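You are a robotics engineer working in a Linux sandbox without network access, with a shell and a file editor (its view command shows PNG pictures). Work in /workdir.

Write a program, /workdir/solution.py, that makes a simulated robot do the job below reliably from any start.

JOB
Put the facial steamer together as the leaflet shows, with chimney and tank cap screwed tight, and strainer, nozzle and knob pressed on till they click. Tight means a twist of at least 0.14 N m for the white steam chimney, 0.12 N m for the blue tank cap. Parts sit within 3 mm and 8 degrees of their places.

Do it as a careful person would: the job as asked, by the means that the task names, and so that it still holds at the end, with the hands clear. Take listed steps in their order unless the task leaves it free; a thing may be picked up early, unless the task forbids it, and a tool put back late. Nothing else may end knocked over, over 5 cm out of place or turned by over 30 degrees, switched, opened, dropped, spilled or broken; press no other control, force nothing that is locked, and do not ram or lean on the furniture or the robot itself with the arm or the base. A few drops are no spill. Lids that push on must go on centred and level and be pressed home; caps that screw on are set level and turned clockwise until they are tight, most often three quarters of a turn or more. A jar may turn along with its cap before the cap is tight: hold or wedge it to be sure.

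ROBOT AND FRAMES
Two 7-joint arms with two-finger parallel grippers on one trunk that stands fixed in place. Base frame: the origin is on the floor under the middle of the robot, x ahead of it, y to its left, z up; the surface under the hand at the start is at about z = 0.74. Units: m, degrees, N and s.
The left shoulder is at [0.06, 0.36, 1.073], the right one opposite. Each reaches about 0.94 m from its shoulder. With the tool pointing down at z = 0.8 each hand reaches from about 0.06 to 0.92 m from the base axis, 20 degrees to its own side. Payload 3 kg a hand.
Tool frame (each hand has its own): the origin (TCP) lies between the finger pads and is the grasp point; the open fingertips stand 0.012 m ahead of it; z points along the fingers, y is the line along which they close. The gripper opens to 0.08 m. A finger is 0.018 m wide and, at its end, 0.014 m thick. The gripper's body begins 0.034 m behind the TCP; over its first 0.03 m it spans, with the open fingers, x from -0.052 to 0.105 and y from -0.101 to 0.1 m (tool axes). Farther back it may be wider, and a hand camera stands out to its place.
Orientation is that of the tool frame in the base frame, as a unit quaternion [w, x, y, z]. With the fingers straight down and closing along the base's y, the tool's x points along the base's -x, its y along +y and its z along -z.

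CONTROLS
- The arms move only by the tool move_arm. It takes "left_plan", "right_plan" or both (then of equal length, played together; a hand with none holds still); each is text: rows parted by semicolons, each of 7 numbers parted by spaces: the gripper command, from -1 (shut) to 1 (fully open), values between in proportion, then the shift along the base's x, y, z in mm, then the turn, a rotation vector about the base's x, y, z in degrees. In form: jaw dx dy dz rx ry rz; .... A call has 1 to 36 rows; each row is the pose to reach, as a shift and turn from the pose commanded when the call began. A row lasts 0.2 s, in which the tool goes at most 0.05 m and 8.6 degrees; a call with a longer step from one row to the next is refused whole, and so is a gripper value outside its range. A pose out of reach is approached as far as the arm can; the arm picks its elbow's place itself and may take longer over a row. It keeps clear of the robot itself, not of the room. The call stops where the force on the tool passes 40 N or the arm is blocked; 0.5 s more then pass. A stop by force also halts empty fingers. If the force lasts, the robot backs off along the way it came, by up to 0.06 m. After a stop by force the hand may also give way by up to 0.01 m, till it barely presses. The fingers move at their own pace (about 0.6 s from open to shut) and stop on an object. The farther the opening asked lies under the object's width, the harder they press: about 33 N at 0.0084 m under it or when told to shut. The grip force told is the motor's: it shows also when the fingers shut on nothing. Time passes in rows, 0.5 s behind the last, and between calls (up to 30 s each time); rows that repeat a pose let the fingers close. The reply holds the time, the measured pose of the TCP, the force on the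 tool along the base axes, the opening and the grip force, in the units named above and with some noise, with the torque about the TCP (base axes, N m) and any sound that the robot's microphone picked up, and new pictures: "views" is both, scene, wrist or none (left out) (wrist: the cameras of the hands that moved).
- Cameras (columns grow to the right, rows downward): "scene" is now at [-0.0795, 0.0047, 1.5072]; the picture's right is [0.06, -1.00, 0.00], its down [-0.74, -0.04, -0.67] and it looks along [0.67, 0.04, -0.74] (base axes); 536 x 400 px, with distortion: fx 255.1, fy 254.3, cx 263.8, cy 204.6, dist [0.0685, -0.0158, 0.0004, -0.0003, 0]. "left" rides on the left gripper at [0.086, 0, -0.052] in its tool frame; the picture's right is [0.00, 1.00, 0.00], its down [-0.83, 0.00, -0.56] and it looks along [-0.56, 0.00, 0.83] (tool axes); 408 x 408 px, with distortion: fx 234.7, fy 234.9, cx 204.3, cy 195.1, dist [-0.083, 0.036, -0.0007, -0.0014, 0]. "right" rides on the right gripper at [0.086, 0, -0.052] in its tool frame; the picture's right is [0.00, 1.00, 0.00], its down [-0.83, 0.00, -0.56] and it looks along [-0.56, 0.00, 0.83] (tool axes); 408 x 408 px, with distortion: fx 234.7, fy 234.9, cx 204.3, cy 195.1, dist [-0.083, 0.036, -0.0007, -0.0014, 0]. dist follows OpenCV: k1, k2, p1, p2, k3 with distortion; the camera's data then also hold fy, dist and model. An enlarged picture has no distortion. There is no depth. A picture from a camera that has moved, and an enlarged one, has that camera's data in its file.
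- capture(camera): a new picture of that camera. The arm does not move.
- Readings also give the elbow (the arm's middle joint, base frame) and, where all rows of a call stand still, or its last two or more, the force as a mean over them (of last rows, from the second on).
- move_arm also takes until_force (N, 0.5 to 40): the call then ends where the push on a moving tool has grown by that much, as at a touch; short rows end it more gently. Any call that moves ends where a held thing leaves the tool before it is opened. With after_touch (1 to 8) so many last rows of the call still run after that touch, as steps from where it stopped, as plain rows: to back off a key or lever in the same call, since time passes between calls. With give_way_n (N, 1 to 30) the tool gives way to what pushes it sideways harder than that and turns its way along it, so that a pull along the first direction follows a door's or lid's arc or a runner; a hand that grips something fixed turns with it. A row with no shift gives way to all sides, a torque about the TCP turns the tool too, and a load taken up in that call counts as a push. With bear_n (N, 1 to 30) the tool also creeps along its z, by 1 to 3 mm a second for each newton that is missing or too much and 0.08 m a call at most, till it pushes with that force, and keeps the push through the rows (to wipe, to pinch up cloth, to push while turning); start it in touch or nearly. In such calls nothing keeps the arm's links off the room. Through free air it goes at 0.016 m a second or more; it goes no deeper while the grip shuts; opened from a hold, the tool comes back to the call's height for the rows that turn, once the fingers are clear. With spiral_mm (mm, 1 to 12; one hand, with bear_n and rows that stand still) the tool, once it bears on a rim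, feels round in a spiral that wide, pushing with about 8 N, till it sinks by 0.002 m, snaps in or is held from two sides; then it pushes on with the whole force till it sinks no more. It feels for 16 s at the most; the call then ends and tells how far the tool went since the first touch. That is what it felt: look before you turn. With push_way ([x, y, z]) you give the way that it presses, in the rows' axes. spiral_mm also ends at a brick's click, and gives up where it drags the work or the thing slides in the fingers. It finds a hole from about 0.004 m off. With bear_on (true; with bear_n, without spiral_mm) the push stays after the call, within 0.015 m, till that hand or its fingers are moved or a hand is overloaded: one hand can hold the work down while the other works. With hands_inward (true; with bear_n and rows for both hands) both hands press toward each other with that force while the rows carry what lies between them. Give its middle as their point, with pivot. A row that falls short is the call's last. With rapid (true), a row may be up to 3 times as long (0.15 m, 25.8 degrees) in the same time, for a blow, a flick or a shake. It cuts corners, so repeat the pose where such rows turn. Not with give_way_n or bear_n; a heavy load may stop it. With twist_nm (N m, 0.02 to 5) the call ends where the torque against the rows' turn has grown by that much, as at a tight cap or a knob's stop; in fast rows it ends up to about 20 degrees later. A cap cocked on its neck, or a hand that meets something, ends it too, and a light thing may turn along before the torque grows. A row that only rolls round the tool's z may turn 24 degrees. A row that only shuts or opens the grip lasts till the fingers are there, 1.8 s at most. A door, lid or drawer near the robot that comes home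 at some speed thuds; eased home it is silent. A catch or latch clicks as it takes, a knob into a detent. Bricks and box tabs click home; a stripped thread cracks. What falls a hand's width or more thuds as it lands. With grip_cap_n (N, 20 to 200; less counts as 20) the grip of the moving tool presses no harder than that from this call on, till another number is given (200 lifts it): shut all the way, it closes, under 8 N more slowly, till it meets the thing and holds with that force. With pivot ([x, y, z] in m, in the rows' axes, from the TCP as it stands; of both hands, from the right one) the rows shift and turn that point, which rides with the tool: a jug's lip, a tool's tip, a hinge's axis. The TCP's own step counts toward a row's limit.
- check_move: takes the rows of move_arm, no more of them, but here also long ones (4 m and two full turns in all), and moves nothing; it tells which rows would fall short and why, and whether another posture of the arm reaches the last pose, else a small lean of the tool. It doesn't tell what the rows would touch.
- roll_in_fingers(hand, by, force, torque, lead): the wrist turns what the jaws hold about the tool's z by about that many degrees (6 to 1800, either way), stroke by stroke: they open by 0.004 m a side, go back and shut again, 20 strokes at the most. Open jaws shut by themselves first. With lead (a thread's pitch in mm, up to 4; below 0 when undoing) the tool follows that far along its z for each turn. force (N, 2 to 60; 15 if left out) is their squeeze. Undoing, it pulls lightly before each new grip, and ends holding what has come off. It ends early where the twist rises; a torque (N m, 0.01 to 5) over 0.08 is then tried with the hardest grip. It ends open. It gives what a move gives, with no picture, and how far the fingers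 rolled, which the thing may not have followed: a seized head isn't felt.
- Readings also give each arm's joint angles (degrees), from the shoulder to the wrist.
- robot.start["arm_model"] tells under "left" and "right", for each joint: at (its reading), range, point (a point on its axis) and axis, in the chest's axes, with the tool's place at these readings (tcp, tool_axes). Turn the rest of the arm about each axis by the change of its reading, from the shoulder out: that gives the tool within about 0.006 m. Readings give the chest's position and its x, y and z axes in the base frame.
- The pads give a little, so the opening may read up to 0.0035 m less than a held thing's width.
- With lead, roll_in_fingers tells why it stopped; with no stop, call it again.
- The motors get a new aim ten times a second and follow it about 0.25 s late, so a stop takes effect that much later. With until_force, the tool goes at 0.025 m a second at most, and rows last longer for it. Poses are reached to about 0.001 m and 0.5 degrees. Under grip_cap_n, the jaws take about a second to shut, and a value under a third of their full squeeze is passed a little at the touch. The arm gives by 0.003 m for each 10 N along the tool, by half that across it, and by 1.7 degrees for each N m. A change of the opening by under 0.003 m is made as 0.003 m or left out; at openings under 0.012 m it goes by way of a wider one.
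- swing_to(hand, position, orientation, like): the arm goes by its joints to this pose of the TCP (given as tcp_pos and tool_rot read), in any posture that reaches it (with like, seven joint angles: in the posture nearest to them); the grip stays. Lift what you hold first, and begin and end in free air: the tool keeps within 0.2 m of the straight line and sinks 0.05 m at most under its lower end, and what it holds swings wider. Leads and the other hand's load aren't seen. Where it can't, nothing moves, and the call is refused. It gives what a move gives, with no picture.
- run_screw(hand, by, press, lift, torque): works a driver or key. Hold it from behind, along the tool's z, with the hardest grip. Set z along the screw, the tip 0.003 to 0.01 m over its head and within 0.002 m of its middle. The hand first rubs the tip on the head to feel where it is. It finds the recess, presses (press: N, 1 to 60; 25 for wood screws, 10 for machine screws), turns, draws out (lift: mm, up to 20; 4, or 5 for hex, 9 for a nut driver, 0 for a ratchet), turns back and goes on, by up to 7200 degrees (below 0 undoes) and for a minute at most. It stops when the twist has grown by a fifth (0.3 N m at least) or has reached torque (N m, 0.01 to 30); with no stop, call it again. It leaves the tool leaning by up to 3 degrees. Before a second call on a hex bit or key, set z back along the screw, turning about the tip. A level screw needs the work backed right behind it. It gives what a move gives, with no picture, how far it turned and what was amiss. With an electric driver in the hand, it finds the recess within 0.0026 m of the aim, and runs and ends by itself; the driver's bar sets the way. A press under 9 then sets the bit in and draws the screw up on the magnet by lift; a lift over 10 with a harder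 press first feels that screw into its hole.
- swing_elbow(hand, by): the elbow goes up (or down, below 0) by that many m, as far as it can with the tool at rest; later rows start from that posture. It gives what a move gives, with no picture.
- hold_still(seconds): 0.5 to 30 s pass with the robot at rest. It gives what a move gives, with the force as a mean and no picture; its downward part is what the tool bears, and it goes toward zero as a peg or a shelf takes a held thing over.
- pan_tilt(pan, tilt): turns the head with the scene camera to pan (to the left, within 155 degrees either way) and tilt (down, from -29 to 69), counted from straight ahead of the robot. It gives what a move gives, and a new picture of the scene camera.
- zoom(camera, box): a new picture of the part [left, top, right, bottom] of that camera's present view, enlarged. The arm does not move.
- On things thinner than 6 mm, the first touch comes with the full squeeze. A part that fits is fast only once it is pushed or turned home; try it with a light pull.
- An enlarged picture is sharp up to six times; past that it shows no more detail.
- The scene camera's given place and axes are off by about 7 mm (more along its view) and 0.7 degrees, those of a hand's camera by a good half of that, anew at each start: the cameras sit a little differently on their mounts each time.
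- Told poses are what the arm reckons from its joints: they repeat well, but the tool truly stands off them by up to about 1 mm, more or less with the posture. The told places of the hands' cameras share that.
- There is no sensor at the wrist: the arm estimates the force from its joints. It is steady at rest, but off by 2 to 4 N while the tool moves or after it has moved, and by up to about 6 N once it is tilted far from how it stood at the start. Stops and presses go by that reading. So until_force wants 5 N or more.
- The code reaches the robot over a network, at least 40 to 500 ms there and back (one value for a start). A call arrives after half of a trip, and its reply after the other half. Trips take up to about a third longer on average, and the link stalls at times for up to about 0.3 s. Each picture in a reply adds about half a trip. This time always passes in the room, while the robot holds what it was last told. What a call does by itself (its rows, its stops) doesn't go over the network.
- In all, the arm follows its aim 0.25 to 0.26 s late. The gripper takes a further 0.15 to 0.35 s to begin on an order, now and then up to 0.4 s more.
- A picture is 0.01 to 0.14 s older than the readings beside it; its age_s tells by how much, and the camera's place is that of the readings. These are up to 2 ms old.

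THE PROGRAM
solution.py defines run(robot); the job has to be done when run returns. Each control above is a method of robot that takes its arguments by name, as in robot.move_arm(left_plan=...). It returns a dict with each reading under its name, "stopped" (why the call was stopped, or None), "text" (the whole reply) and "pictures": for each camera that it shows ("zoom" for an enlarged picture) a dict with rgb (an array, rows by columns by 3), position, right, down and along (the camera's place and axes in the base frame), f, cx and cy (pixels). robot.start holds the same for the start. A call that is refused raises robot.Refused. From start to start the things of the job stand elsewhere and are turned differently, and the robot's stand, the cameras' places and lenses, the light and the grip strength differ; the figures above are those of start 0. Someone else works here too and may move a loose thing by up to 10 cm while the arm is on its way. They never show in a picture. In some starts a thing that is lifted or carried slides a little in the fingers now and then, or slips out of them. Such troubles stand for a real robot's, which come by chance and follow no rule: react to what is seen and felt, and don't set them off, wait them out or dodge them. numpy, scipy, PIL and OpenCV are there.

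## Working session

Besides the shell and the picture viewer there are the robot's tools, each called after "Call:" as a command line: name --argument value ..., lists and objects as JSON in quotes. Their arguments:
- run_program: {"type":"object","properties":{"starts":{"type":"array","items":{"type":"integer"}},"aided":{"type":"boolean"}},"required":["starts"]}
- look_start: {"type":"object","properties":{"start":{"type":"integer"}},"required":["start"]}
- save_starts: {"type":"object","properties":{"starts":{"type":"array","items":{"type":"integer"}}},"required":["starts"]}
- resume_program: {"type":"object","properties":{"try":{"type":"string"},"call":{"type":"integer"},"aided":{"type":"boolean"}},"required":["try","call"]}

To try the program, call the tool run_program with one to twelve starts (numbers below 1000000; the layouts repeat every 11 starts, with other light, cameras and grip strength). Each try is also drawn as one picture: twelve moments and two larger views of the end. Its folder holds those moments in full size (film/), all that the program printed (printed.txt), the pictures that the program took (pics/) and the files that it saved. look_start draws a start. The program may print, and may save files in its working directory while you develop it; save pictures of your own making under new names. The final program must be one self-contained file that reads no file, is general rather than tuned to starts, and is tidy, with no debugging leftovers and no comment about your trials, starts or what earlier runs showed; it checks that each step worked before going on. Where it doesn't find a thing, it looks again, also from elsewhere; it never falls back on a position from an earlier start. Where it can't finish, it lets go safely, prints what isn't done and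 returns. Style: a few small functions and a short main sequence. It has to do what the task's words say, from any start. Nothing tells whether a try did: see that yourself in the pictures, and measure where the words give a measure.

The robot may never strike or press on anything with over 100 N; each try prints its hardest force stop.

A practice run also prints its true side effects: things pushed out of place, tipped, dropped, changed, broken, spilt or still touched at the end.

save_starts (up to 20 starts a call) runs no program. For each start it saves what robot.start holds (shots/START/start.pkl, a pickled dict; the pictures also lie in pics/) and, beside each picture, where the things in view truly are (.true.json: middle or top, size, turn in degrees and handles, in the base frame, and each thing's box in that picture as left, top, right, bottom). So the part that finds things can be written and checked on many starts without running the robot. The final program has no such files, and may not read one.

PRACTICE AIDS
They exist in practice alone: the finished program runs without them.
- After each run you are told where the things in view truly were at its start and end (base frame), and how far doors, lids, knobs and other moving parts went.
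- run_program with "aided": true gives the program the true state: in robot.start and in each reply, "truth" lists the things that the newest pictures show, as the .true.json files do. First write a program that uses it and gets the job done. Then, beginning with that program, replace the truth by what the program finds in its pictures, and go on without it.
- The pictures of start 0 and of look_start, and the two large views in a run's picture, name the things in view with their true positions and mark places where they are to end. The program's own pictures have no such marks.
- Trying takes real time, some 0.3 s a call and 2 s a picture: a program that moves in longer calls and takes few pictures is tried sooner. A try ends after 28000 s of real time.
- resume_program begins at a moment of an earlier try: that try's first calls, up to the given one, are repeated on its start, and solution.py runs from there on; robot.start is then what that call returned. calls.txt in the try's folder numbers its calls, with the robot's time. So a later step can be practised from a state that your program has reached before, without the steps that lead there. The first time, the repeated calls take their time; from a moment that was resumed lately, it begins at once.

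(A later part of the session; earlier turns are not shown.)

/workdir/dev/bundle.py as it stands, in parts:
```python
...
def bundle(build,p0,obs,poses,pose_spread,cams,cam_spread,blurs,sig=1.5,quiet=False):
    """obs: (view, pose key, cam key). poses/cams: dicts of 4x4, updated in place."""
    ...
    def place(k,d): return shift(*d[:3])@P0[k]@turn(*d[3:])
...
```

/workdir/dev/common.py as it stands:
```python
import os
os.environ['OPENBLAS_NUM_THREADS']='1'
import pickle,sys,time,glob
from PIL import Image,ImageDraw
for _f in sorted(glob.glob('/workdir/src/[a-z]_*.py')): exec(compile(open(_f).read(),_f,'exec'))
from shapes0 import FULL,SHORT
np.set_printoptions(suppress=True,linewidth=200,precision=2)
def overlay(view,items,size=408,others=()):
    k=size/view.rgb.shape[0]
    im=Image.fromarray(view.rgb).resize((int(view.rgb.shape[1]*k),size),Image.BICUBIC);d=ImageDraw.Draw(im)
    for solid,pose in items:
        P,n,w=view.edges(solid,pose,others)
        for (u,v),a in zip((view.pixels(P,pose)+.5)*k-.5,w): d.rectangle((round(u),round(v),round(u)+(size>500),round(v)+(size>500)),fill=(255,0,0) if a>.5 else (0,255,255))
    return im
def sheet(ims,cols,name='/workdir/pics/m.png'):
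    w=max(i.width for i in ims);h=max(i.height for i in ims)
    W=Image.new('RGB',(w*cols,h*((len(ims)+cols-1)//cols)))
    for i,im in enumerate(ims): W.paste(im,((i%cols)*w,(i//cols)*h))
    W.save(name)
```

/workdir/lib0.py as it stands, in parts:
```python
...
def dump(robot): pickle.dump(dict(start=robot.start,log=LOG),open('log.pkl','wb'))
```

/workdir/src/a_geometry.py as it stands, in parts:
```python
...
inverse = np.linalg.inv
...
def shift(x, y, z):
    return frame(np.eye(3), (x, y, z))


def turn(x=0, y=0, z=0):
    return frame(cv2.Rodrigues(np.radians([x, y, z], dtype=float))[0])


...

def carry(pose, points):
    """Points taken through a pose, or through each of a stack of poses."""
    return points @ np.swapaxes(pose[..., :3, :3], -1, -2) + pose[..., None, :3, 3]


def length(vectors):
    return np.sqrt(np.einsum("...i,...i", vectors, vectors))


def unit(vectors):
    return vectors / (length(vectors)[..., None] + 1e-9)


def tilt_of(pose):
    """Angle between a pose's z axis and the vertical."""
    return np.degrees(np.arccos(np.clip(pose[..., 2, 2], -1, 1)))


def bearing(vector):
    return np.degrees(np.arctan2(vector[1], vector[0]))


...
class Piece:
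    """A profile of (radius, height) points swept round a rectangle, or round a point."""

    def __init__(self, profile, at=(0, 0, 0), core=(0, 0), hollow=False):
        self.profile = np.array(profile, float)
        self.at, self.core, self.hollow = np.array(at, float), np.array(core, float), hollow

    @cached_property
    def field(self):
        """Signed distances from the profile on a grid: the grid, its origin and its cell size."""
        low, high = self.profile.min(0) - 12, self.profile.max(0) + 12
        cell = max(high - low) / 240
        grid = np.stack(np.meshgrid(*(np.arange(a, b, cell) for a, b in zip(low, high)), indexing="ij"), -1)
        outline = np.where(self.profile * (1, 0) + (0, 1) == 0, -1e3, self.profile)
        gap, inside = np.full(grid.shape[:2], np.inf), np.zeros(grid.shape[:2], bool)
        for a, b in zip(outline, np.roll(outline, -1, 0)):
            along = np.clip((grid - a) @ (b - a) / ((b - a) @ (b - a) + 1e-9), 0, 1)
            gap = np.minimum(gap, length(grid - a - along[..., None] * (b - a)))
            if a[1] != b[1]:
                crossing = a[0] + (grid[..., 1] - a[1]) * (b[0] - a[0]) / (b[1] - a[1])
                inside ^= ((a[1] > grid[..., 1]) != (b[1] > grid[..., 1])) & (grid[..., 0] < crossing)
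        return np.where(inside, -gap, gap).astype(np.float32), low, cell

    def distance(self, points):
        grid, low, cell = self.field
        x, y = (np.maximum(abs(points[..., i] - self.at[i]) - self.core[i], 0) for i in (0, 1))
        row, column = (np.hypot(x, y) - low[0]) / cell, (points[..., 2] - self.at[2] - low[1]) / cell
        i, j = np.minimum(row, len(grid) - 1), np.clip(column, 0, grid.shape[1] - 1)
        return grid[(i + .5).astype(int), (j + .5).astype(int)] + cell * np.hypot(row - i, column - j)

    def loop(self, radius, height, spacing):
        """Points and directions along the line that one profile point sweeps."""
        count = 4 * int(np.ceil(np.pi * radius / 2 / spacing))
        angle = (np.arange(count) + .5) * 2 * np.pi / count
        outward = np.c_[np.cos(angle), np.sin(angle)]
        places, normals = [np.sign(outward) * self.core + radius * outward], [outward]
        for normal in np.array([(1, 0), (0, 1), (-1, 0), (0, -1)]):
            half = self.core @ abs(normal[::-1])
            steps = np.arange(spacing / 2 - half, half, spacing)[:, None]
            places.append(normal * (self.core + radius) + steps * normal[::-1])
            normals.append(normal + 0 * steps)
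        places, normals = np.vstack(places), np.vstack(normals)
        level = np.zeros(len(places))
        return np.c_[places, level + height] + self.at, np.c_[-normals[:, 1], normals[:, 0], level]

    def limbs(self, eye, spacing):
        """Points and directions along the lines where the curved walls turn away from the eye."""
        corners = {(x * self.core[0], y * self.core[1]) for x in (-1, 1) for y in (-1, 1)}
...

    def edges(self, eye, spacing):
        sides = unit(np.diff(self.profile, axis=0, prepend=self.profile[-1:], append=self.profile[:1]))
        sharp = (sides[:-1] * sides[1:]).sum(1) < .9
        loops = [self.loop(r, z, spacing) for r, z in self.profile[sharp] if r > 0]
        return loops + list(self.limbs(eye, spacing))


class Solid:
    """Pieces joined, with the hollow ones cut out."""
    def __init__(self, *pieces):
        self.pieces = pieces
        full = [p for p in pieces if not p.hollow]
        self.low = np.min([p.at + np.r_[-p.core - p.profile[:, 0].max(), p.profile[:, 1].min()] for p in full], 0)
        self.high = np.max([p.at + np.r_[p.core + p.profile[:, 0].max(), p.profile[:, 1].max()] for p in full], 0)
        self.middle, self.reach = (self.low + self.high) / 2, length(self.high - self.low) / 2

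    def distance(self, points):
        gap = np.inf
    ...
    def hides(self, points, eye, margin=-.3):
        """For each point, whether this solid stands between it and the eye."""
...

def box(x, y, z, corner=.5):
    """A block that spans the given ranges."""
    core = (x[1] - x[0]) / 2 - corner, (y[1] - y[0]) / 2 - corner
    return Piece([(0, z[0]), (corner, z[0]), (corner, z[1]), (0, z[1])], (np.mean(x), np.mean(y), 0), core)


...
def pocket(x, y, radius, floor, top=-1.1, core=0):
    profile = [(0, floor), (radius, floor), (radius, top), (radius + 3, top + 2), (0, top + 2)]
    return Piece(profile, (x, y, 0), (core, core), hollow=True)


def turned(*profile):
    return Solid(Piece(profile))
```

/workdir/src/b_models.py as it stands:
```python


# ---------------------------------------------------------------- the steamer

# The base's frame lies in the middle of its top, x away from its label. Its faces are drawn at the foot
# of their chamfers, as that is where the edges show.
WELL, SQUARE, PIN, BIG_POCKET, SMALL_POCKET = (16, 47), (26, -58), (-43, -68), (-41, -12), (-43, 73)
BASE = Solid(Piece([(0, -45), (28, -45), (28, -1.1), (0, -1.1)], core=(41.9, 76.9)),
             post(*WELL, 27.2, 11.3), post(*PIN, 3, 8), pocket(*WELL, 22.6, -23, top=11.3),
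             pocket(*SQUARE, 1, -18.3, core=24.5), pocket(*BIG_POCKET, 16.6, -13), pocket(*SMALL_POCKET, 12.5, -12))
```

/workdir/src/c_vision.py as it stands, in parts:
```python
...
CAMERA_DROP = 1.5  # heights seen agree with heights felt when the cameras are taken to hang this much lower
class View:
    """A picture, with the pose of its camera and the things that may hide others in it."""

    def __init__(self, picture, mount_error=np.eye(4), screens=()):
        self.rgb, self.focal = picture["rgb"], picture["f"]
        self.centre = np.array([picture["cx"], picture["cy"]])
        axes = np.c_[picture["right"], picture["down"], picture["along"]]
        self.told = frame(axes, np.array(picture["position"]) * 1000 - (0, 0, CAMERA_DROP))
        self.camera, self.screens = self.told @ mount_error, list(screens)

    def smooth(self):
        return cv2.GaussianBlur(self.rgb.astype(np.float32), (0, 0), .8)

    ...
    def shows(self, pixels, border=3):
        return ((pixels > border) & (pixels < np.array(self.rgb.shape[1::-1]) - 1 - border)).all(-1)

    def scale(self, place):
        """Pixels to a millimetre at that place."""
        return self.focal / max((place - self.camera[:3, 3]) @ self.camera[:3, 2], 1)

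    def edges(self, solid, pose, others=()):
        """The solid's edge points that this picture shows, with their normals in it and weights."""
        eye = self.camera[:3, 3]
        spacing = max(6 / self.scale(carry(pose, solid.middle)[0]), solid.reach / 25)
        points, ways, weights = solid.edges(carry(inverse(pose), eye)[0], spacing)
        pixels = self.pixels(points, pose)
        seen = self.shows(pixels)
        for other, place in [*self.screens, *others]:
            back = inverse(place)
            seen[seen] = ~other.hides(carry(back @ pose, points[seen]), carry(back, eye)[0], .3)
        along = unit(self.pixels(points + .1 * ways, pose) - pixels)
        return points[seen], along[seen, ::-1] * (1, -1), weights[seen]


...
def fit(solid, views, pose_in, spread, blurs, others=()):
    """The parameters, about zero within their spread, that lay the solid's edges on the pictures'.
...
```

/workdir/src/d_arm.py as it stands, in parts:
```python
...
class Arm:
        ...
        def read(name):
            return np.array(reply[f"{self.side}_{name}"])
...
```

View /workdir/pics/m.png

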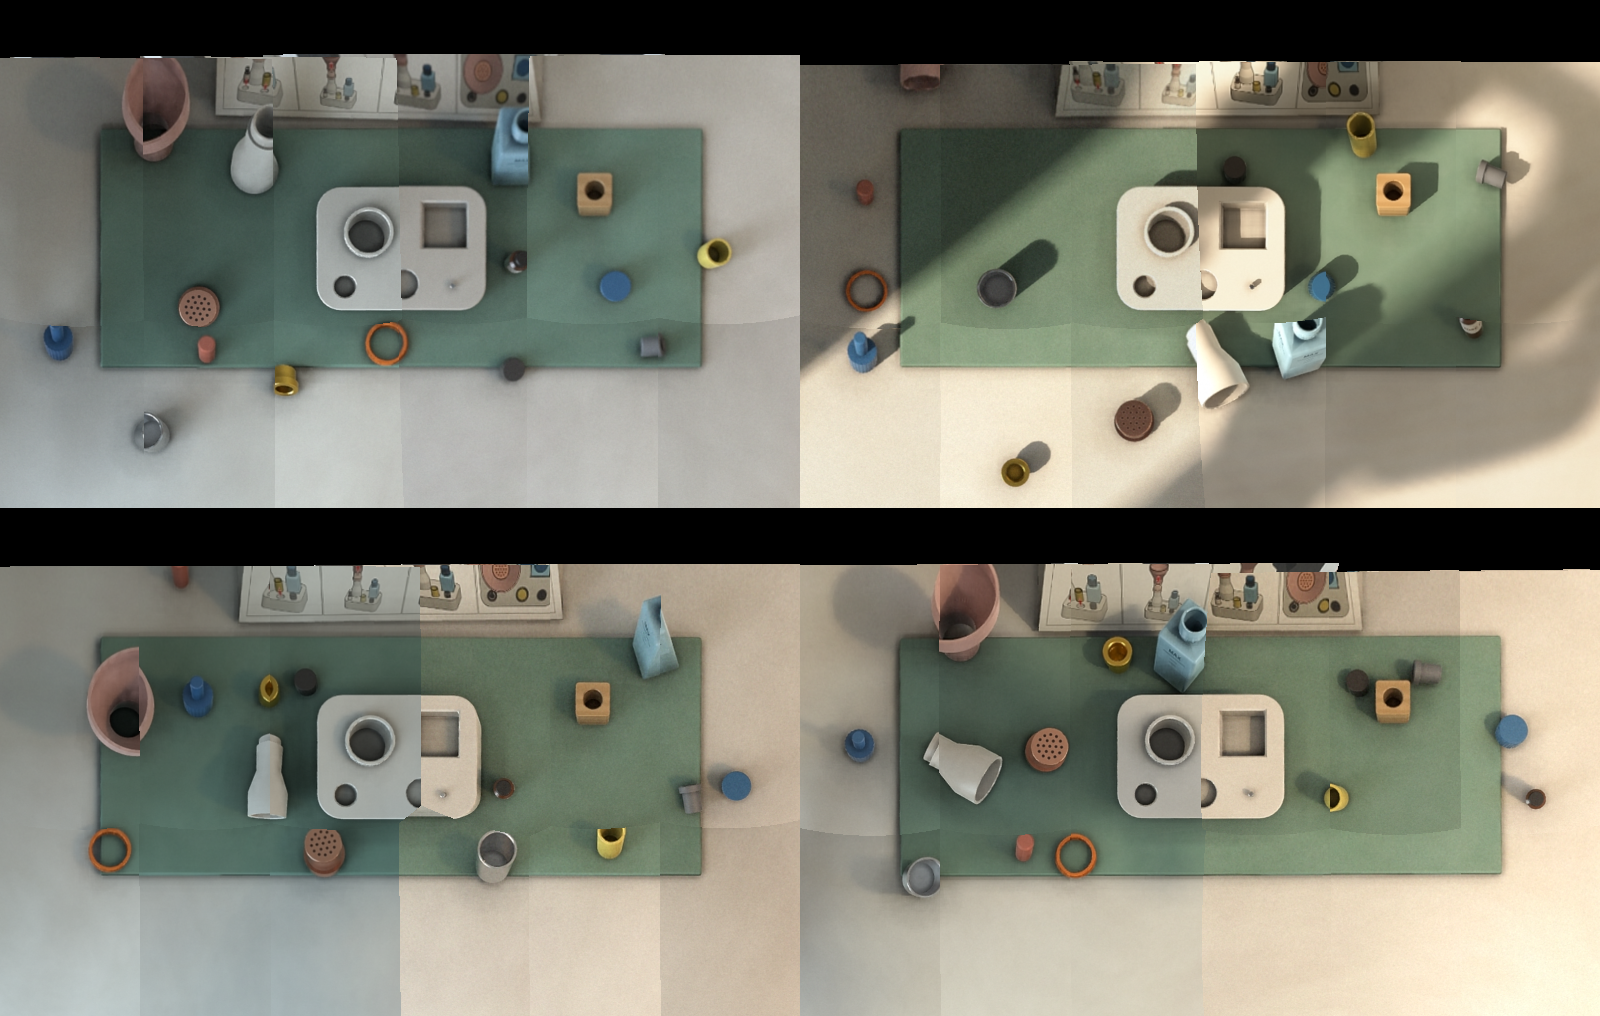

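```bash
cd /workdir
python3 - <<'E'
s=open('src/a_geometry.py').read()
s=s.replace('''def carry(pose, points):''','''def spins(angles):
    """A stack of turns about z."""
    return np.array([turn(z=angle) for angle in angles])


def grid(*steps):
    """Every point with one coordinate from each of the sequences."""
    return np.stack(np.meshgrid(*steps, indexing="ij"), -1).reshape(-1, len(steps))


def carry(pose, points):''')
a=s.index('    @cached_property\n    def field');b=s.index('    def loop(')
s=s[:a]+'''    @cached_property
    def field(self):
        """A table of signed distances from the profile, with its origin and its cell size."""
        low, high = self.profile.min(0) - 12, self.profile.max(0) + 12
        cell = max(high - low) / 240
        radii, heights = (np.arange(a, b, cell) for a, b in zip(low, high))
        spots = grid(radii, heights)
        outline = np.where(self.profile * (1, 0) + (0, 1) == 0, -1e3, self.profile)
        gap, inside = np.inf, False
        for a, b in zip(outline, np.roll(outline, -1, 0)):
            along = np.clip((spots - a) @ (b - a) / ((b - a) @ (b - a) + 1e-9), 0, 1)
            gap = np.minimum(gap, length(spots - a - along[:, None] * (b - a)))
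            if a[1] != b[1]:
                crossing = a[0] + (spots[:, 1] - a[1]) * (b[0] - a[0]) / (b[1] - a[1])
                inside ^= ((a[1] > spots[:, 1]) != (b[1] > spots[:, 1])) & (spots[:, 0] < crossing)
        return np.where(inside, -gap, gap).astype(np.float32).reshape(len(radii), -1), low, cell

    def distance(self, points):
        table, low, cell = self.field
        x, y = (np.maximum(abs(points[..., i] - self.at[i]) - self.core[i], 0) for i in (0, 1))
        row, column = (np.sqrt(x * x + y * y) - low[0]) / cell, (points[..., 2] - self.at[2] - low[1]) / cell
        i, j = np.minimum(row, len(table) - 1), np.clip(column, 0, table.shape[1] - 1)
        return table[(i + .5).astype(int), (j + .5).astype(int)] + cell * np.maximum(row - i, abs(column - j))

    def skin(self, spacing):
        """Points all over the surface."""
        def steps(a, b):
            return np.linspace(a, b, int(np.ceil(np.max(np.abs(b - a)) / spacing)) + 1)
        outline = np.unique(np.vstack([steps(*pair) for pair in zip(self.profile, self.profile[1:])]), axis=0)
        faces = grid(*(steps(-half, half) for half in self.core), self.profile[self.profile[:, 0] == 0, 1])
        return np.vstack([faces + self.at] + [self.loop(r, z, spacing)[0] for r, z in outline if r > 0])

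'''+s[b:]
a=s.index('    def edges(self, eye, spacing):\n        """Points, directions and weights');b=s.index('def box(')
s=s[:a]+'''    def edges(self, eye, spacing, within=None):
        """Points, directions and weights along the edges that the eye sees; outlines weigh most."""
        points, ways = map(np.vstack, zip(*(line for piece in self.pieces for line in piece.edges(eye, spacing))))
        seen = (abs(self.distance(points)) < .6) & (within(points) if within else True)
        seen[seen] = ~self.hides(points[seen], eye)
        points, ways = points[seen], ways[seen]
        outline = self.distance(points + 2.5 * unit(points - eye)) > -.25
        return points, ways, np.where(outline, 1, .4)

    @lru_cache(64)
    def skin(self, spacing):
        return np.vstack([piece.skin(spacing) for piece in self.pieces if not piece.hollow])

    @lru_cache(2000)
    def sketch(self, polar, azimuth):
        """A few edge points, their directions and a few face points, as seen from that direction."""
        eye = self.middle + (turn(z=azimuth) @ turn(y=polar))[:3, 2] * 12 * self.reach
        points, ways, weights = self.edges(eye, self.reach / 8)
        chosen = np.searchsorted(np.cumsum(weights), (np.arange(40) + .5) / 40 * weights.sum())
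        faces = self.skin(self.reach / 4)
        faces = faces[~self.hides(faces, eye, .2)]
        inner = self.middle + .85 * (faces[np.linspace(0, len(faces) - 1, 16).astype(int)] - self.middle)
        return points[chosen], ways[chosen], inner


'''+s[b:]
s=s.replace('''        self.middle, self.reach = (self.low + self.high) / 2, length(self.high - self.low) / 2
''','''        self.middle, self.reach = (self.low + self.high) / 2, length(self.high - self.low) / 2
        self.round = not any(piece.core.any() for piece in pieces)
''')
open('src/a_geometry.py','w').write(s)
s=open('src/c_vision.py').read()
s=s.replace('''        points, ways, weights = solid.edges(carry(inverse(pose), eye)[0], spacing)
        pixels = self.pixels(points, pose)
        seen = self.shows(pixels)
''','''        points, ways, weights = solid.edges(carry(inverse(pose), eye)[0], spacing,
                                            lambda points: self.shows(self.pixels(points, pose)))
        pixels, seen = self.pixels(points, pose), np.ones(len(points), bool)
''')
open('src/c_vision.py','w').write(s)
E
cat >> src/b_models.py <<'E'

# The board's frame is that of the base as it first stands.
TABLE_LEVEL = -53
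BOARD = Solid(box((-145, 165), (-390, 390), (TABLE_LEVEL, -45), corner=2))
BLOCK = Solid(box((58, 98), (-270, -230), (-45, -11), corner=2), pocket(78, -250, 11.5, -40, top=-11.5))
LEAFLET = Solid(box((0, 2), (-210, 210), (0, 280)))
LEAFLET_PLACE = shift(178, 0, TABLE_LEVEL) @ turn(y=19)


@dataclass(eq=False)
class Part:
    """A loose part, drawn with its foot at the origin and its axis along z."""
    name: str
    solid: Solid
    colour: tuple       # logarithms of red / green, blue / green and brightness, against white
    seat: tuple         # where its foot belongs in the base's frame
    holds: tuple        # where the pads may close: height, width and distance from the axis
    guide: float = 0    # how far above its seat it is guided well enough to be let go
    lying: float = 90   # its tilt when it lies on its side
    fastening: str = ""
    twist: float = 0    # N m at which it is tight
    reversible: bool = False
    pose = None
    placed = False


def make_parts():
    """The parts in the order of the leaflet."""
    tank = Solid(Piece([(0, 0), (2, 0), (3, 1), (3, 72.2), (2, 73.2), (0, 73.2)], core=(22, 22)),
                 Piece([(11, 72), (13.5, 72), (13.5, 88.4), (12.9, 89), (12, 89), (11, 88)]))
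    return [
        Part("steel boiler cup", turned((0, 0), (21, 0), (22, 1), (22, 48.4), (19, 48.4), (19, 3.5), (0, 3.5)),
             (0, 0, -.6), (*WELL, -25), ((44, 44, 0), (34, 44, 0)), guide=20),
        Part("blue scale filter", turned((0, 0), (16.8, 0), (17.8, 1), (17.8, 30), (7, 30), (7, 61.3), (6, 62.3), (0, 62.3)),
             (-.7, .45, -1), (*WELL, -21.5), ((53, 14, 0),), guide=15),
        Part("orange seal ring", turned((22.6, .6), (26.8, .6), (26.8, 7.3), (22.6, 7.3)),
             (.7, -1, -.7), (*WELL, 12), ((8.5, 4.2, 24.7),), guide=10, lying=0, reversible=True),
        Part("white steam chimney", turned((27.4, 0), (31, 0), (31, 29), (21, 55), (21, 85.2), (18, 85.2), (18, 94.4),
                                           (17.2, 95.2), (15.7, 95.2), (14.7, 94.2), (14.7, 55), (27.4, 28)),
             (0, 0, 0), (*WELL, .5), ((73, 42, 0),), lying=100, fastening="screw", twist=.14),
        Part("gold aroma basket", turned((0, 0), (13.4, 0), (14.4, 1), (14.4, 18), (17.6, 18), (17.6, 26.1), (16.7, 27),
                                         (12.2, 27), (11, 25.8), (11, 3), (0, 3)),
             (.25, -1.5, -.8), (*WELL, 77.5), ((24.5, 35.2, 0), (22, 35.2, 0)), guide=10, lying=79),
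        Part("red aroma stone", turned((0, 0), (8.2, 0), (10.2, 2), (10.2, 32.5), (8.2, 34.5), (0, 34.5)),
             (.6, -.15, -.7), (*WELL, 80.5), ((30, 20.4, 0), (25, 20.4, 0)), guide=15, reversible=True),
        Part("pink steam nozzle", turned((18.4, 0), (26, 0), (26, 10), (21.8, 10), (21.8, 35.3), (20.8, 36.3), (0, 36.3),
                                         (0, 33), (18.4, 33)),
             (.35, -.25, -.6), (*WELL, 86), ((25, 43.6, 0),), lying=99, fastening="click"),
        Part("blue water tank", tank, (-.3, .15, -.3), (*SQUARE, -20.3), ((63, 50, 0),)),
        Part("grey tank strainer", turned((0, 0), (9.8, 0), (10.8, 1), (10.8, 26), (13.5, 26), (13.5, 33.3), (12.5, 34.3),
                                          (8.9, 34.3), (6.9, 32.3), (6.9, 3), (0, 3)),
             (0, 0, -.8), (*SQUARE, 42.7), ((32.5, 27, 0), (29.5, 27, 0)), guide=12, lying=84, fastening="click"),
        Part("blue tank cap", turned((14.4, 0), (18, 0), (18, 26.2), (17, 27.2), (0, 27.2), (0, 24), (14.4, 24)),
             (-.7, .45, -1), (*SQUARE, 56), ((18, 36, 0),), fastening="screw", twist=.12),
        Part("black steam knob", turned((3.4, 0), (14, 0), (14, 16.4), (13, 17.4), (0, 17.4), (0, 10), (3.4, 10)),
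             (0, 0, -1.5), (*PIN, 0), ((10, 28, 0), (13, 28, 0)), fastening="click"),
        Part("yellow measuring cup", turned((0, 0), (15, 0), (16, 1), (16, 39.7), (15.2, 40.5), (13.7, 40.5), (12.9, 39.7),
                                            (12.9, 3), (0, 3)),
             (.1, -.8, -.3), (*BIG_POCKET, -14), ((31, 32, 0),), guide=5),
        Part("rose oil vial", turned((0, 0), (11, 0), (12, 1), (12, 37), (8.4, 39.8), (8.4, 55.3), (7.4, 56.3), (0, 56.3)),
             (.1, -.1, -1.3), (*SMALL_POCKET, -14), ((50, 16.8, 0),), guide=5),
        Part("flared face hood", turned((22.6, 0), (25.6, 0), (25.6, 22), (52, 66), (52, 82), (48.9, 82), (48.9, 67), (22.6, 23)),
             (.3, 0, -.5), (*WELL, 96), ((75, 3.1, 50.5), (10, 51.2, 0)), guide=10, lying=68),
    ]


# ---------------------------------------------------------------- the gripper, in the tool's frame

FINGER = Solid(box((-9, 9), (0, 14), (-5.5, 12)), box((-10, 10), (5, 21), (-14, -5.5)), box((-11, 11), (10, 27), (-34, -14)))
PALM = Solid(box((-21, 21), (-102, 102), (-100, -34), corner=8))
FITTINGS = Solid(box((-52, -20), (-17, 17), (-100, -45)), box((62, 106), (-18, 18), (-90, -35)),
                 box((20, 62), (-18, 18), (-100, -45)), Piece([(0, -290), (50, -290), (50, -100), (33, -75)]))


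def finger_places(opening):
    return [turn(z=side) @ shift(0, opening / 2, 0) for side in (0, 180)]
E
cat > src/c_w_search.py <<'E'


def settle(solid, pose, views, spread, blurs, others=()):
    """The pose near the given one that fits the pictures, and the share of edges found.

    The spread is that of the shifts along the base's axes and of the turns about the solid's own.
    """
    middle = shift(*solid.middle)

    def pose_in(values, _=None):
        return shift(*values[:3]) @ pose @ middle @ turn(*values[3:]) @ inverse(middle)
    values, share = fit(solid, views, pose_in, np.maximum(spread, 1e-3), blurs, others)
    return pose_in(values), share


# ---------------------------------------------------------------- searching pictures

def sample(image, pixels):
    """The picture's values at these pixels, or at its rim for those beyond."""
    u, v = (np.clip(pixels[..., i] + .5, 0, image.shape[1 - i] - 1).astype(int) for i in (0, 1))
    return image[v, u]


def edge_maps(view):
    """For eight directions, how near each pixel is to an edge that runs that way."""
    image = view.smooth()
    across, down = (cv2.Sobel(image, cv2.CV_32F, *order, scale=.25) for order in ((1, 0), (0, 1)))
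    xx, yy, xy = (across * across).sum(-1), (down * down).sum(-1), (across * down).sum(-1)
    strength, way = (xx + yy) / (xx + yy + (6 + .06 * image.mean(-1)) ** 2), np.arctan2(-2 * xy, yy - xx)
    maps = [cv2.GaussianBlur(cv2.dilate(strength * np.maximum(np.cos(way - step * np.pi / 4), 0) ** 2, np.ones((3, 3))),
                             (0, 0), 1.5) for step in range(8)]
    return (np.stack(maps, -1) * 255).astype(np.uint8)


def tints(rgb):
    """Logarithms of red / green, blue / green and brightness."""
    red, green, blue = np.moveaxis(np.log(rgb + np.float32(6)), -1, 0)
    return np.stack([red - green, blue - green, (red + green + blue) / 3], -1)


def likeness(view, pixels, colour):
    """How much the picture has that colour at these pixels, from 0 to 1."""
    off, hue = tints(sample(view.rgb, pixels)) - view.white - colour, np.array(colour[:2])
    paler = off[..., :2] @ hue / (hue @ hue + .1)
    error = (length(off[..., :2] - paler[..., None] * hue) / .16) ** 2 + (paler / .35) ** 2 + (off[..., 2] / .7) ** 2
    return 1 / (1 + error / 2)


def rough_scores(view, solid, colour, poses):
    """How well the picture's edges and colours match the solid at each pose."""
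    eye = unit(carry(inverse(poses), view.camera[:3, 3])[:, 0] - solid.middle)
    polar, azimuth = np.degrees(np.arccos(eye[:, 2])), bearing(eye.T)
    if solid.round:
        poses, azimuth = poses @ spins(range(360))[azimuth.astype(int)], 0 * azimuth
    keys, scores = (polar / 12).round() * 100 + (azimuth / 15).round() % 24, np.zeros((len(poses), 2))
    for key in np.unique(keys):
        group = poses[keys == key]
        points, ways, faces = solid.sketch(key // 100 * 12, key % 100 * 15)
        pixels = view.pixels(points, group)
        way = (bearing((view.pixels(points + ways, group) - pixels).T).T / 22.5).round().astype(int) % 8
        near = sample(view.edge_maps, pixels) / np.float32(255)
        along, athwart = (np.take_along_axis(near, (way[..., None] + step) % 8, -1).mean((1, 2)) for step in (0, 4))
        scores[keys == key] = np.c_[along - .7 * athwart, likeness(view, view.pixels(faces, group), colour).mean(1)]
    return scores


def best_views(views, solid, place, count):
    """Those of the pictures that show all round a place, the most central first."""
    def margin(view):
        pixel = view.pixels(place[None])[0]
        return min(*pixel, *(view.rgb.shape[1::-1] - pixel)) - .6 * solid.reach * view.scale(place)
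    return [view for view in sorted(views, key=margin, reverse=True)[:count] if margin(view) > 0]


def search(solid, colour, views, places, attitudes, keep):
    """The likeliest poses, well apart, of a solid that rests on one of the places in one of the attitudes."""
    centred = attitudes @ shift(*-solid.middle)
    centred[:, 2, 3] -= carry(centred, solid.skin(4))[..., 2].min(1)
    middles, radius = places + (0, 0, solid.high[:2].min()), solid.high[:2].min()
    promise, count, sights = np.zeros(len(places)), np.zeros(len(places)), []
    for view in views:
        pixels = view.pixels(middles)
        sights.append(view.shows(pixels, radius * view.scale(middles.mean(0))))
        size = 2 * int(1.2 * radius * view.scale(middles[sights[-1]].mean(0))) + 1 if sights[-1].any() else 1
        busy = cv2.blur(view.edge_maps, (size, size)).reshape(*view.rgb.shape[:2], 4, 2).mean(-1)
        busy = np.sqrt(np.sort(sample(busy, pixels), -1)[:, :2].mean(-1))
        ring = np.array([(0, 0, 0), *carry(spins(range(0, 360, 60)), [.75 * radius, 0, 0])[:, 0]])
        tint = likeness(view, view.pixels(middles[sights[-1], None] + ring), colour).mean(1)
        promise[sights[-1]] += np.log(busy[sights[-1]] * tint + .01)
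        count += sights[-1]
    chosen = np.argsort(np.where(count > 0, -promise / np.maximum(count, 1), np.inf))[:500]
    poses = np.array([shift(*place) for place in places[chosen]])[:, None] @ centred
    scores = np.zeros((*poses.shape[:2], 2))
    for view, sight in zip(views, sights):
        if sight[chosen].any():
            scores[sight[chosen]] += rough_scores(view, solid, colour, poses[sight[chosen]].reshape(-1, 4, 4)).reshape(-1, len(centred), 2)
    scores, poses = (scores / (count[chosen, None, None] + .2)).prod(-1).ravel(), poses.reshape(-1, 4, 4)
    middles, found = carry(poses, solid.middle)[:, 0], []
    for _ in range(keep):
        found.append((poses[scores.argmax()], scores.max()))
        near = length(middles - middles[scores.argmax()]) < radius
        scores[near] *= np.where(poses[near, :3, 2] @ found[-1][0][:3, 2] > .8, 0, .85)
    return found
E
python3 - <<'E'
s=open('/workdir/src/c_vision.py').read()
s=s.replace('''mount_error=np.eye(4), screens=()):''','''mount_error=np.eye(4), screens=(), white=0):''')
s=s.replace('''        self.camera, self.screens = self.told @ mount_error, list(screens)
''','''        self.camera, self.screens, self.white = self.told @ mount_error, list(screens), white

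    @cached_property
    def edge_maps(self):
        return edge_maps(self)
''')
open('/workdir/src/c_vision.py','w').write(s)
E
cd dev; cat > data.py <<'E'
from common import *
cal=pickle.load(open('/workdir/dev/cal.pkl','rb'))
def load(s):
    d=pickle.load(open(f'/workdir/runs/006_start{s}/log.pkl','rb'));B=cal[s]['baseleft'];white={}
    for side in('left','right'):
        V=[View(l['pic'],cal[s][side]) for l in d['log'] if l['tag']=='base' and l['side']==side]
        white[side]=np.median(np.vstack([tints(sample(v.rgb,v.pixels(grid([-10,55],[-10,0,10,95],[0.]),B))) for v in V]),0)
    V={tag:[] for tag in('survey','close')}
    for l in d['log']:
        if l['tag'] in V: v=View(l['pic'],cal[s][l['side']],white=white[l['side']]);v.t=l.get('t');V[l['tag']].append(v)
    return d,B,V,{t['name']:t for t in d['start']['truth']}
def attitudes(part):
    A=[turn(z=a) for a in range(0,1 if part.solid.round else 90,15)]
    A+=[turn(z=a)@turn(y=20) for a in range(0,360,45)]+[turn(z=a)@turn(y=part.lying) for a in range(0,360,15) if part.lying]
    return np.array(A)
E
cat > truth.py <<'E'
from data import *
parts=make_parts();out={};col={p.name:[] for p in parts};ims=[]
for s in range(11):
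    d,B,V,T=load(s);out[s]={}
    for p in parts:
        t=T[p.name];c=np.array(t['centre'])*1000;vs=[v for v in V['close'] if v.t['name']==p.name]+best_views(V['survey'],p.solid,c,2)
        best=None
        for a in (range(0,360,30) if t['tilt'] else [0]):
            P=shift(*c)@turn(z=a)@turn(y=t['tilt'])@turn(z=(t['yaw']-a)*(not p.solid.round))@shift(*-p.solid.middle)
            sc=np.mean([rough_scores(v,p.solid,p.colour,P[None])[0,0] for v in vs])
            if best is None or sc>best[0]: best=sc,P
        P,sh=settle(p.solid,best[1],vs,[3,3,3,10,10,5*(not p.solid.round)],(4,3,2,1.5,1,.7,.5),[(BASE,B)])
        out[s][p.name]=P;e=carry(P,p.solid.middle)[0]-c
        if length(e)>1.8 or sh<.55 or abs(tilt_of(P)-t['tilt'])>2.5: print(s,p.name,e,round(sh,2),round(tilt_of(P)),t['tilt'],len(vs));ims.append(overlay(vs[0],[(p.solid,P)],250))
        for v in best_views(V['survey'],p.solid,c,3):
            F=p.solid.skin(3);F=F[~p.solid.hides(F,carry(inverse(P),v.camera[:3,3])[0],.2)];F=p.solid.middle+(.85 if 'ring' not in p.name else 1)*(F-p.solid.middle)
            col[p.name].append(np.median(tints(sample(v.rgb,v.pixels(F,P))),0)-v.white)
    P,sh=settle(BLOCK,B,best_views(V['survey'],BLOCK,carry(B,BLOCK.middle)[0],4),[5,5,2,0,0,2],(5,3,2,1,.7));print(s,'block',(inverse(B)@P)[:3,3],round(sh,2))
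for n,c in col.items(): print('%-22s'%n,np.median(c,0),np.percentile(c,5,0),np.percentile(c,95,0))
pickle.dump(out,open('poses.pkl','wb'));sheet(ims,7)
E
time python3 truth.py
```

```text
0 blue water tank [-0.04 -1.53  1.52] 0.66 0 0 4
0 block [-6.26 -1.51  0.11] 0.7
1 blue tank cap [-0.17  1.12  1.57] 0.82 0 0 4
1 block [-10.04   0.41   0.2 ] 0.76
2 block [-7.85 -0.45  0.09] 0.71
3 block [-9.57 -0.16  0.27] 0.74
4 blue water tank [-0.93 -0.85  1.8 ] 0.72 0 0 4
4 yellow measuring cup [ 0.08 -0.47 -0.89] 0.77 87 90 4
4 block [-11.19  -2.35   1.1 ] 0.72
5 block [-5.81  0.59 -0.73] 0.73
6 gold aroma basket [-2.16  0.69 -2.88] 0.42 12 0 4
6 block [-6.76 -0.57  0.12] 0.76
7 blue water tank [ 0.49 -0.6   1.63] 0.7 0 0 4
7 blue tank cap [-0.06 -1.27  1.44] 0.78 16 16 4
7 black steam knob [-0.15 -0.87  1.82] 0.78 2 0 4
7 block [-9.27 -1.06 -0.07] 0.76
8 blue water tank [0.96 1.63 1.46] 0.77 0 0 4
8 grey tank strainer [0.54 2.33 0.68] 0.76 83 84 4
8 blue tank cap [0.99 1.83 1.1 ] 0.8 1 0 4
8 black steam knob [1.28 2.01 0.71] 0.84 0 0 4
8 yellow measuring cup [0.92 1.95 0.45] 0.88 0 0 4
8 rose oil vial [0.26 2.15 0.37] 0.82 0 0 4
8 block [-4.93  2.19  0.31] 0.74
9 block [-9.16  0.24 -0.78] 0.76
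10 white steam chimney [0.13 1.2  1.42] 0.8 0 0 4
10 block [-9.22 -1.28  0.21] 0.74
steel boiler cup       [-0.05  0.05 -0.72] [-0.09 -0.   -1.21] [-0.03  0.1  -0.5 ]
blue scale filter      [-0.42  0.36 -0.83] [-0.48  0.33 -0.93] [-0.37  0.4  -0.52]
orange seal ring       [ 0.49 -0.45 -0.65] [ 0.46 -0.51 -1.36] [ 0.53 -0.4  -0.48]
white steam chimney    [-0.    0.   -0.04] [-0.04 -0.03 -0.14] [0.03 0.05 0.14]
gold aroma basket      [ 0.21 -0.9  -1.09] [ 0.19 -1.09 -1.36] [ 0.31 -0.77 -0.52]
red aroma stone        [ 0.46 -0.11 -0.58] [ 0.39 -0.13 -1.2 ] [ 0.49 -0.07 -0.41]
pink steam nozzle      [ 0.29 -0.14 -0.48] [ 0.24 -0.17 -0.82] [ 0.32 -0.08 -0.3 ]
blue water tank        [-0.23  0.13 -0.21] [-0.27  0.1  -0.3 ] [-0.21  0.17  0.08]
grey tank strainer     [-0.04  0.06 -0.56] [-0.07  0.04 -0.85] [-0.03  0.08 -0.04]
blue tank cap          [-0.47  0.33 -0.65] [-0.59  0.3  -0.8 ] [-0.4   0.38 -0.27]
black steam knob       [ 0.01  0.01 -1.04] [-0.03 -0.02 -1.26] [ 0.05  0.04 -0.84]
yellow measuring cup   [ 0.05 -0.52 -0.37] [ 0.03 -0.59 -0.6 ] [ 0.09 -0.41  0.03]
rose oil vial          [ 0.01 -0.02 -1.1 ] [-0.01 -0.08 -1.26] [ 0.09  0.02 -0.92]
flared face hood       [ 0.27 -0.04 -0.55] [ 0.24 -0.06 -0.68] [ 0.29 -0.02 -0.5 ]
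real	1m6.087s
user	1m1.413s
sys	0m0.473s
```

```bash
cd /workdir; python3 - <<'E'
s=open('src/b_models.py').read()
for a,b in [('(0, 0, -.6), (*WELL, -25)','(-.04, .04, -.7), (*WELL, -25)'),('(-.7, .45, -1), (*WELL','(-.42, .36, -.8), (*WELL'),('(.7, -1, -.7)','(.49, -.45, -.7)'),('(.25, -1.5, -.8)','(.22, -.9, -1)'),('(.6, -.15, -.7)','(.46, -.11, -.6)'),('(.35, -.25, -.6)','(.29, -.14, -.5)'),('(-.3, .15, -.3)','(-.23, .13, -.2)'),('(0, 0, -.8)','(-.04, .06, -.55)'),('(-.7, .45, -1), (*SQ','(-.47, .33, -.65), (*SQ'),('(0, 0, -1.5)','(0, 0, -1.1)'),('(.1, -.8, -.3)','(.05, -.52, -.35)'),('(.1, -.1, -1.3)','(.03, -.03, -1.05)'),('(.3, 0, -.5)','(.27, -.04, -.55)')]:
    assert a in s,a; s=s.replace(a,b)
open('src/b_models.py','w').write(s)
s=open('src/c_w_search.py').read()
s=s.replace('hue) / .16) ** 2 + (paler / .35) ** 2 + (off[..., 2] / .7) ** 2','hue) / .09) ** 2 + (paler / .25) ** 2 + (off[..., 2] / .45) ** 2')
open('src/c_w_search.py','w').write(s)
E
cd dev; cat > t.py <<'E'
from data import *
from bundle import bundle
obs=[];poses={};cams={}
for s in (0,1,3,4,6,10):
    d,B,V,T=load(s);poses[s]=B
    for i,v in enumerate(best_views(V['survey'],BLOCK,carry(B,BLOCK.middle)[0],4)): cams[s,i]=inverse(v.told)@v.camera;obs.append((v,s,(s,i)))
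    P=B@LEAFLET_PLACE
    vs=[v for v in V['survey'] if len(v.edges(LEAFLET,P)[0])>10]
    x,sh=fit(LEAFLET,vs,lambda x,v:B@shift(x[0],x[1],0)@turn(z=x[2])@LEAFLET_PLACE,[10,20,2],(12,8,5,3,2,1))
    print(s,len(vs),x,sh)
bld=lambda x,y,a,b,h,r:Solid(box((x-a,x+a),(y-b,y+b),(-45,h),corner=2),pocket(x,y,r,-40,top=h))
p,sh=bundle(bld,dict(x=70,y=-250,a=20,b=20,h=-11,r=11.5),obs,poses,lambda k:[.3,.3,.1,.01,.01,.01],cams,[.2]*3+[.01]*3,(3,2,2,1.5,1,.7,.5),sig=3)
sheet([overlay(o[0],[(bld(**p),poses[o[1]])],612) for o in obs[:2]]+[overlay(vs[1],[(LEAFLET,B@shift(x[0],x[1],0)@turn(z=x[2])@LEAFLET_PLACE)],612)],3)
E
python3 t.py
```

```text
0 0 [0. 0. 0.] 0.0
1 0 [0. 0. 0.] 0.0
3 0 [0. 0. 0.] 0.0
4 0 [0. 0. 0.] 0.0
6 0 [0. 0. 0.] 0.0
10 0 [0. 0. 0.] 0.0
share 0.80 x=69.59(0.2) y=-250.82(0.2) a=19.41(0.1) b=19.82(0.1) h=-11.01(0.2) r=11.42(0.1)Traceback (most recent call last):
  File "/workdir/dev/t.py", line 13, in <module>
    sheet([overlay(o[0],[(bld(**p),poses[o[1]])],612) for o in obs[:2]]+[overlay(vs[1],[(LEAFLET,B@shift(x[0],x[1],0)@turn(z=x[2])@LEAFLET_PLACE)],612)],3)
                                                                                 ~~^^^
IndexError: list index out of range
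```

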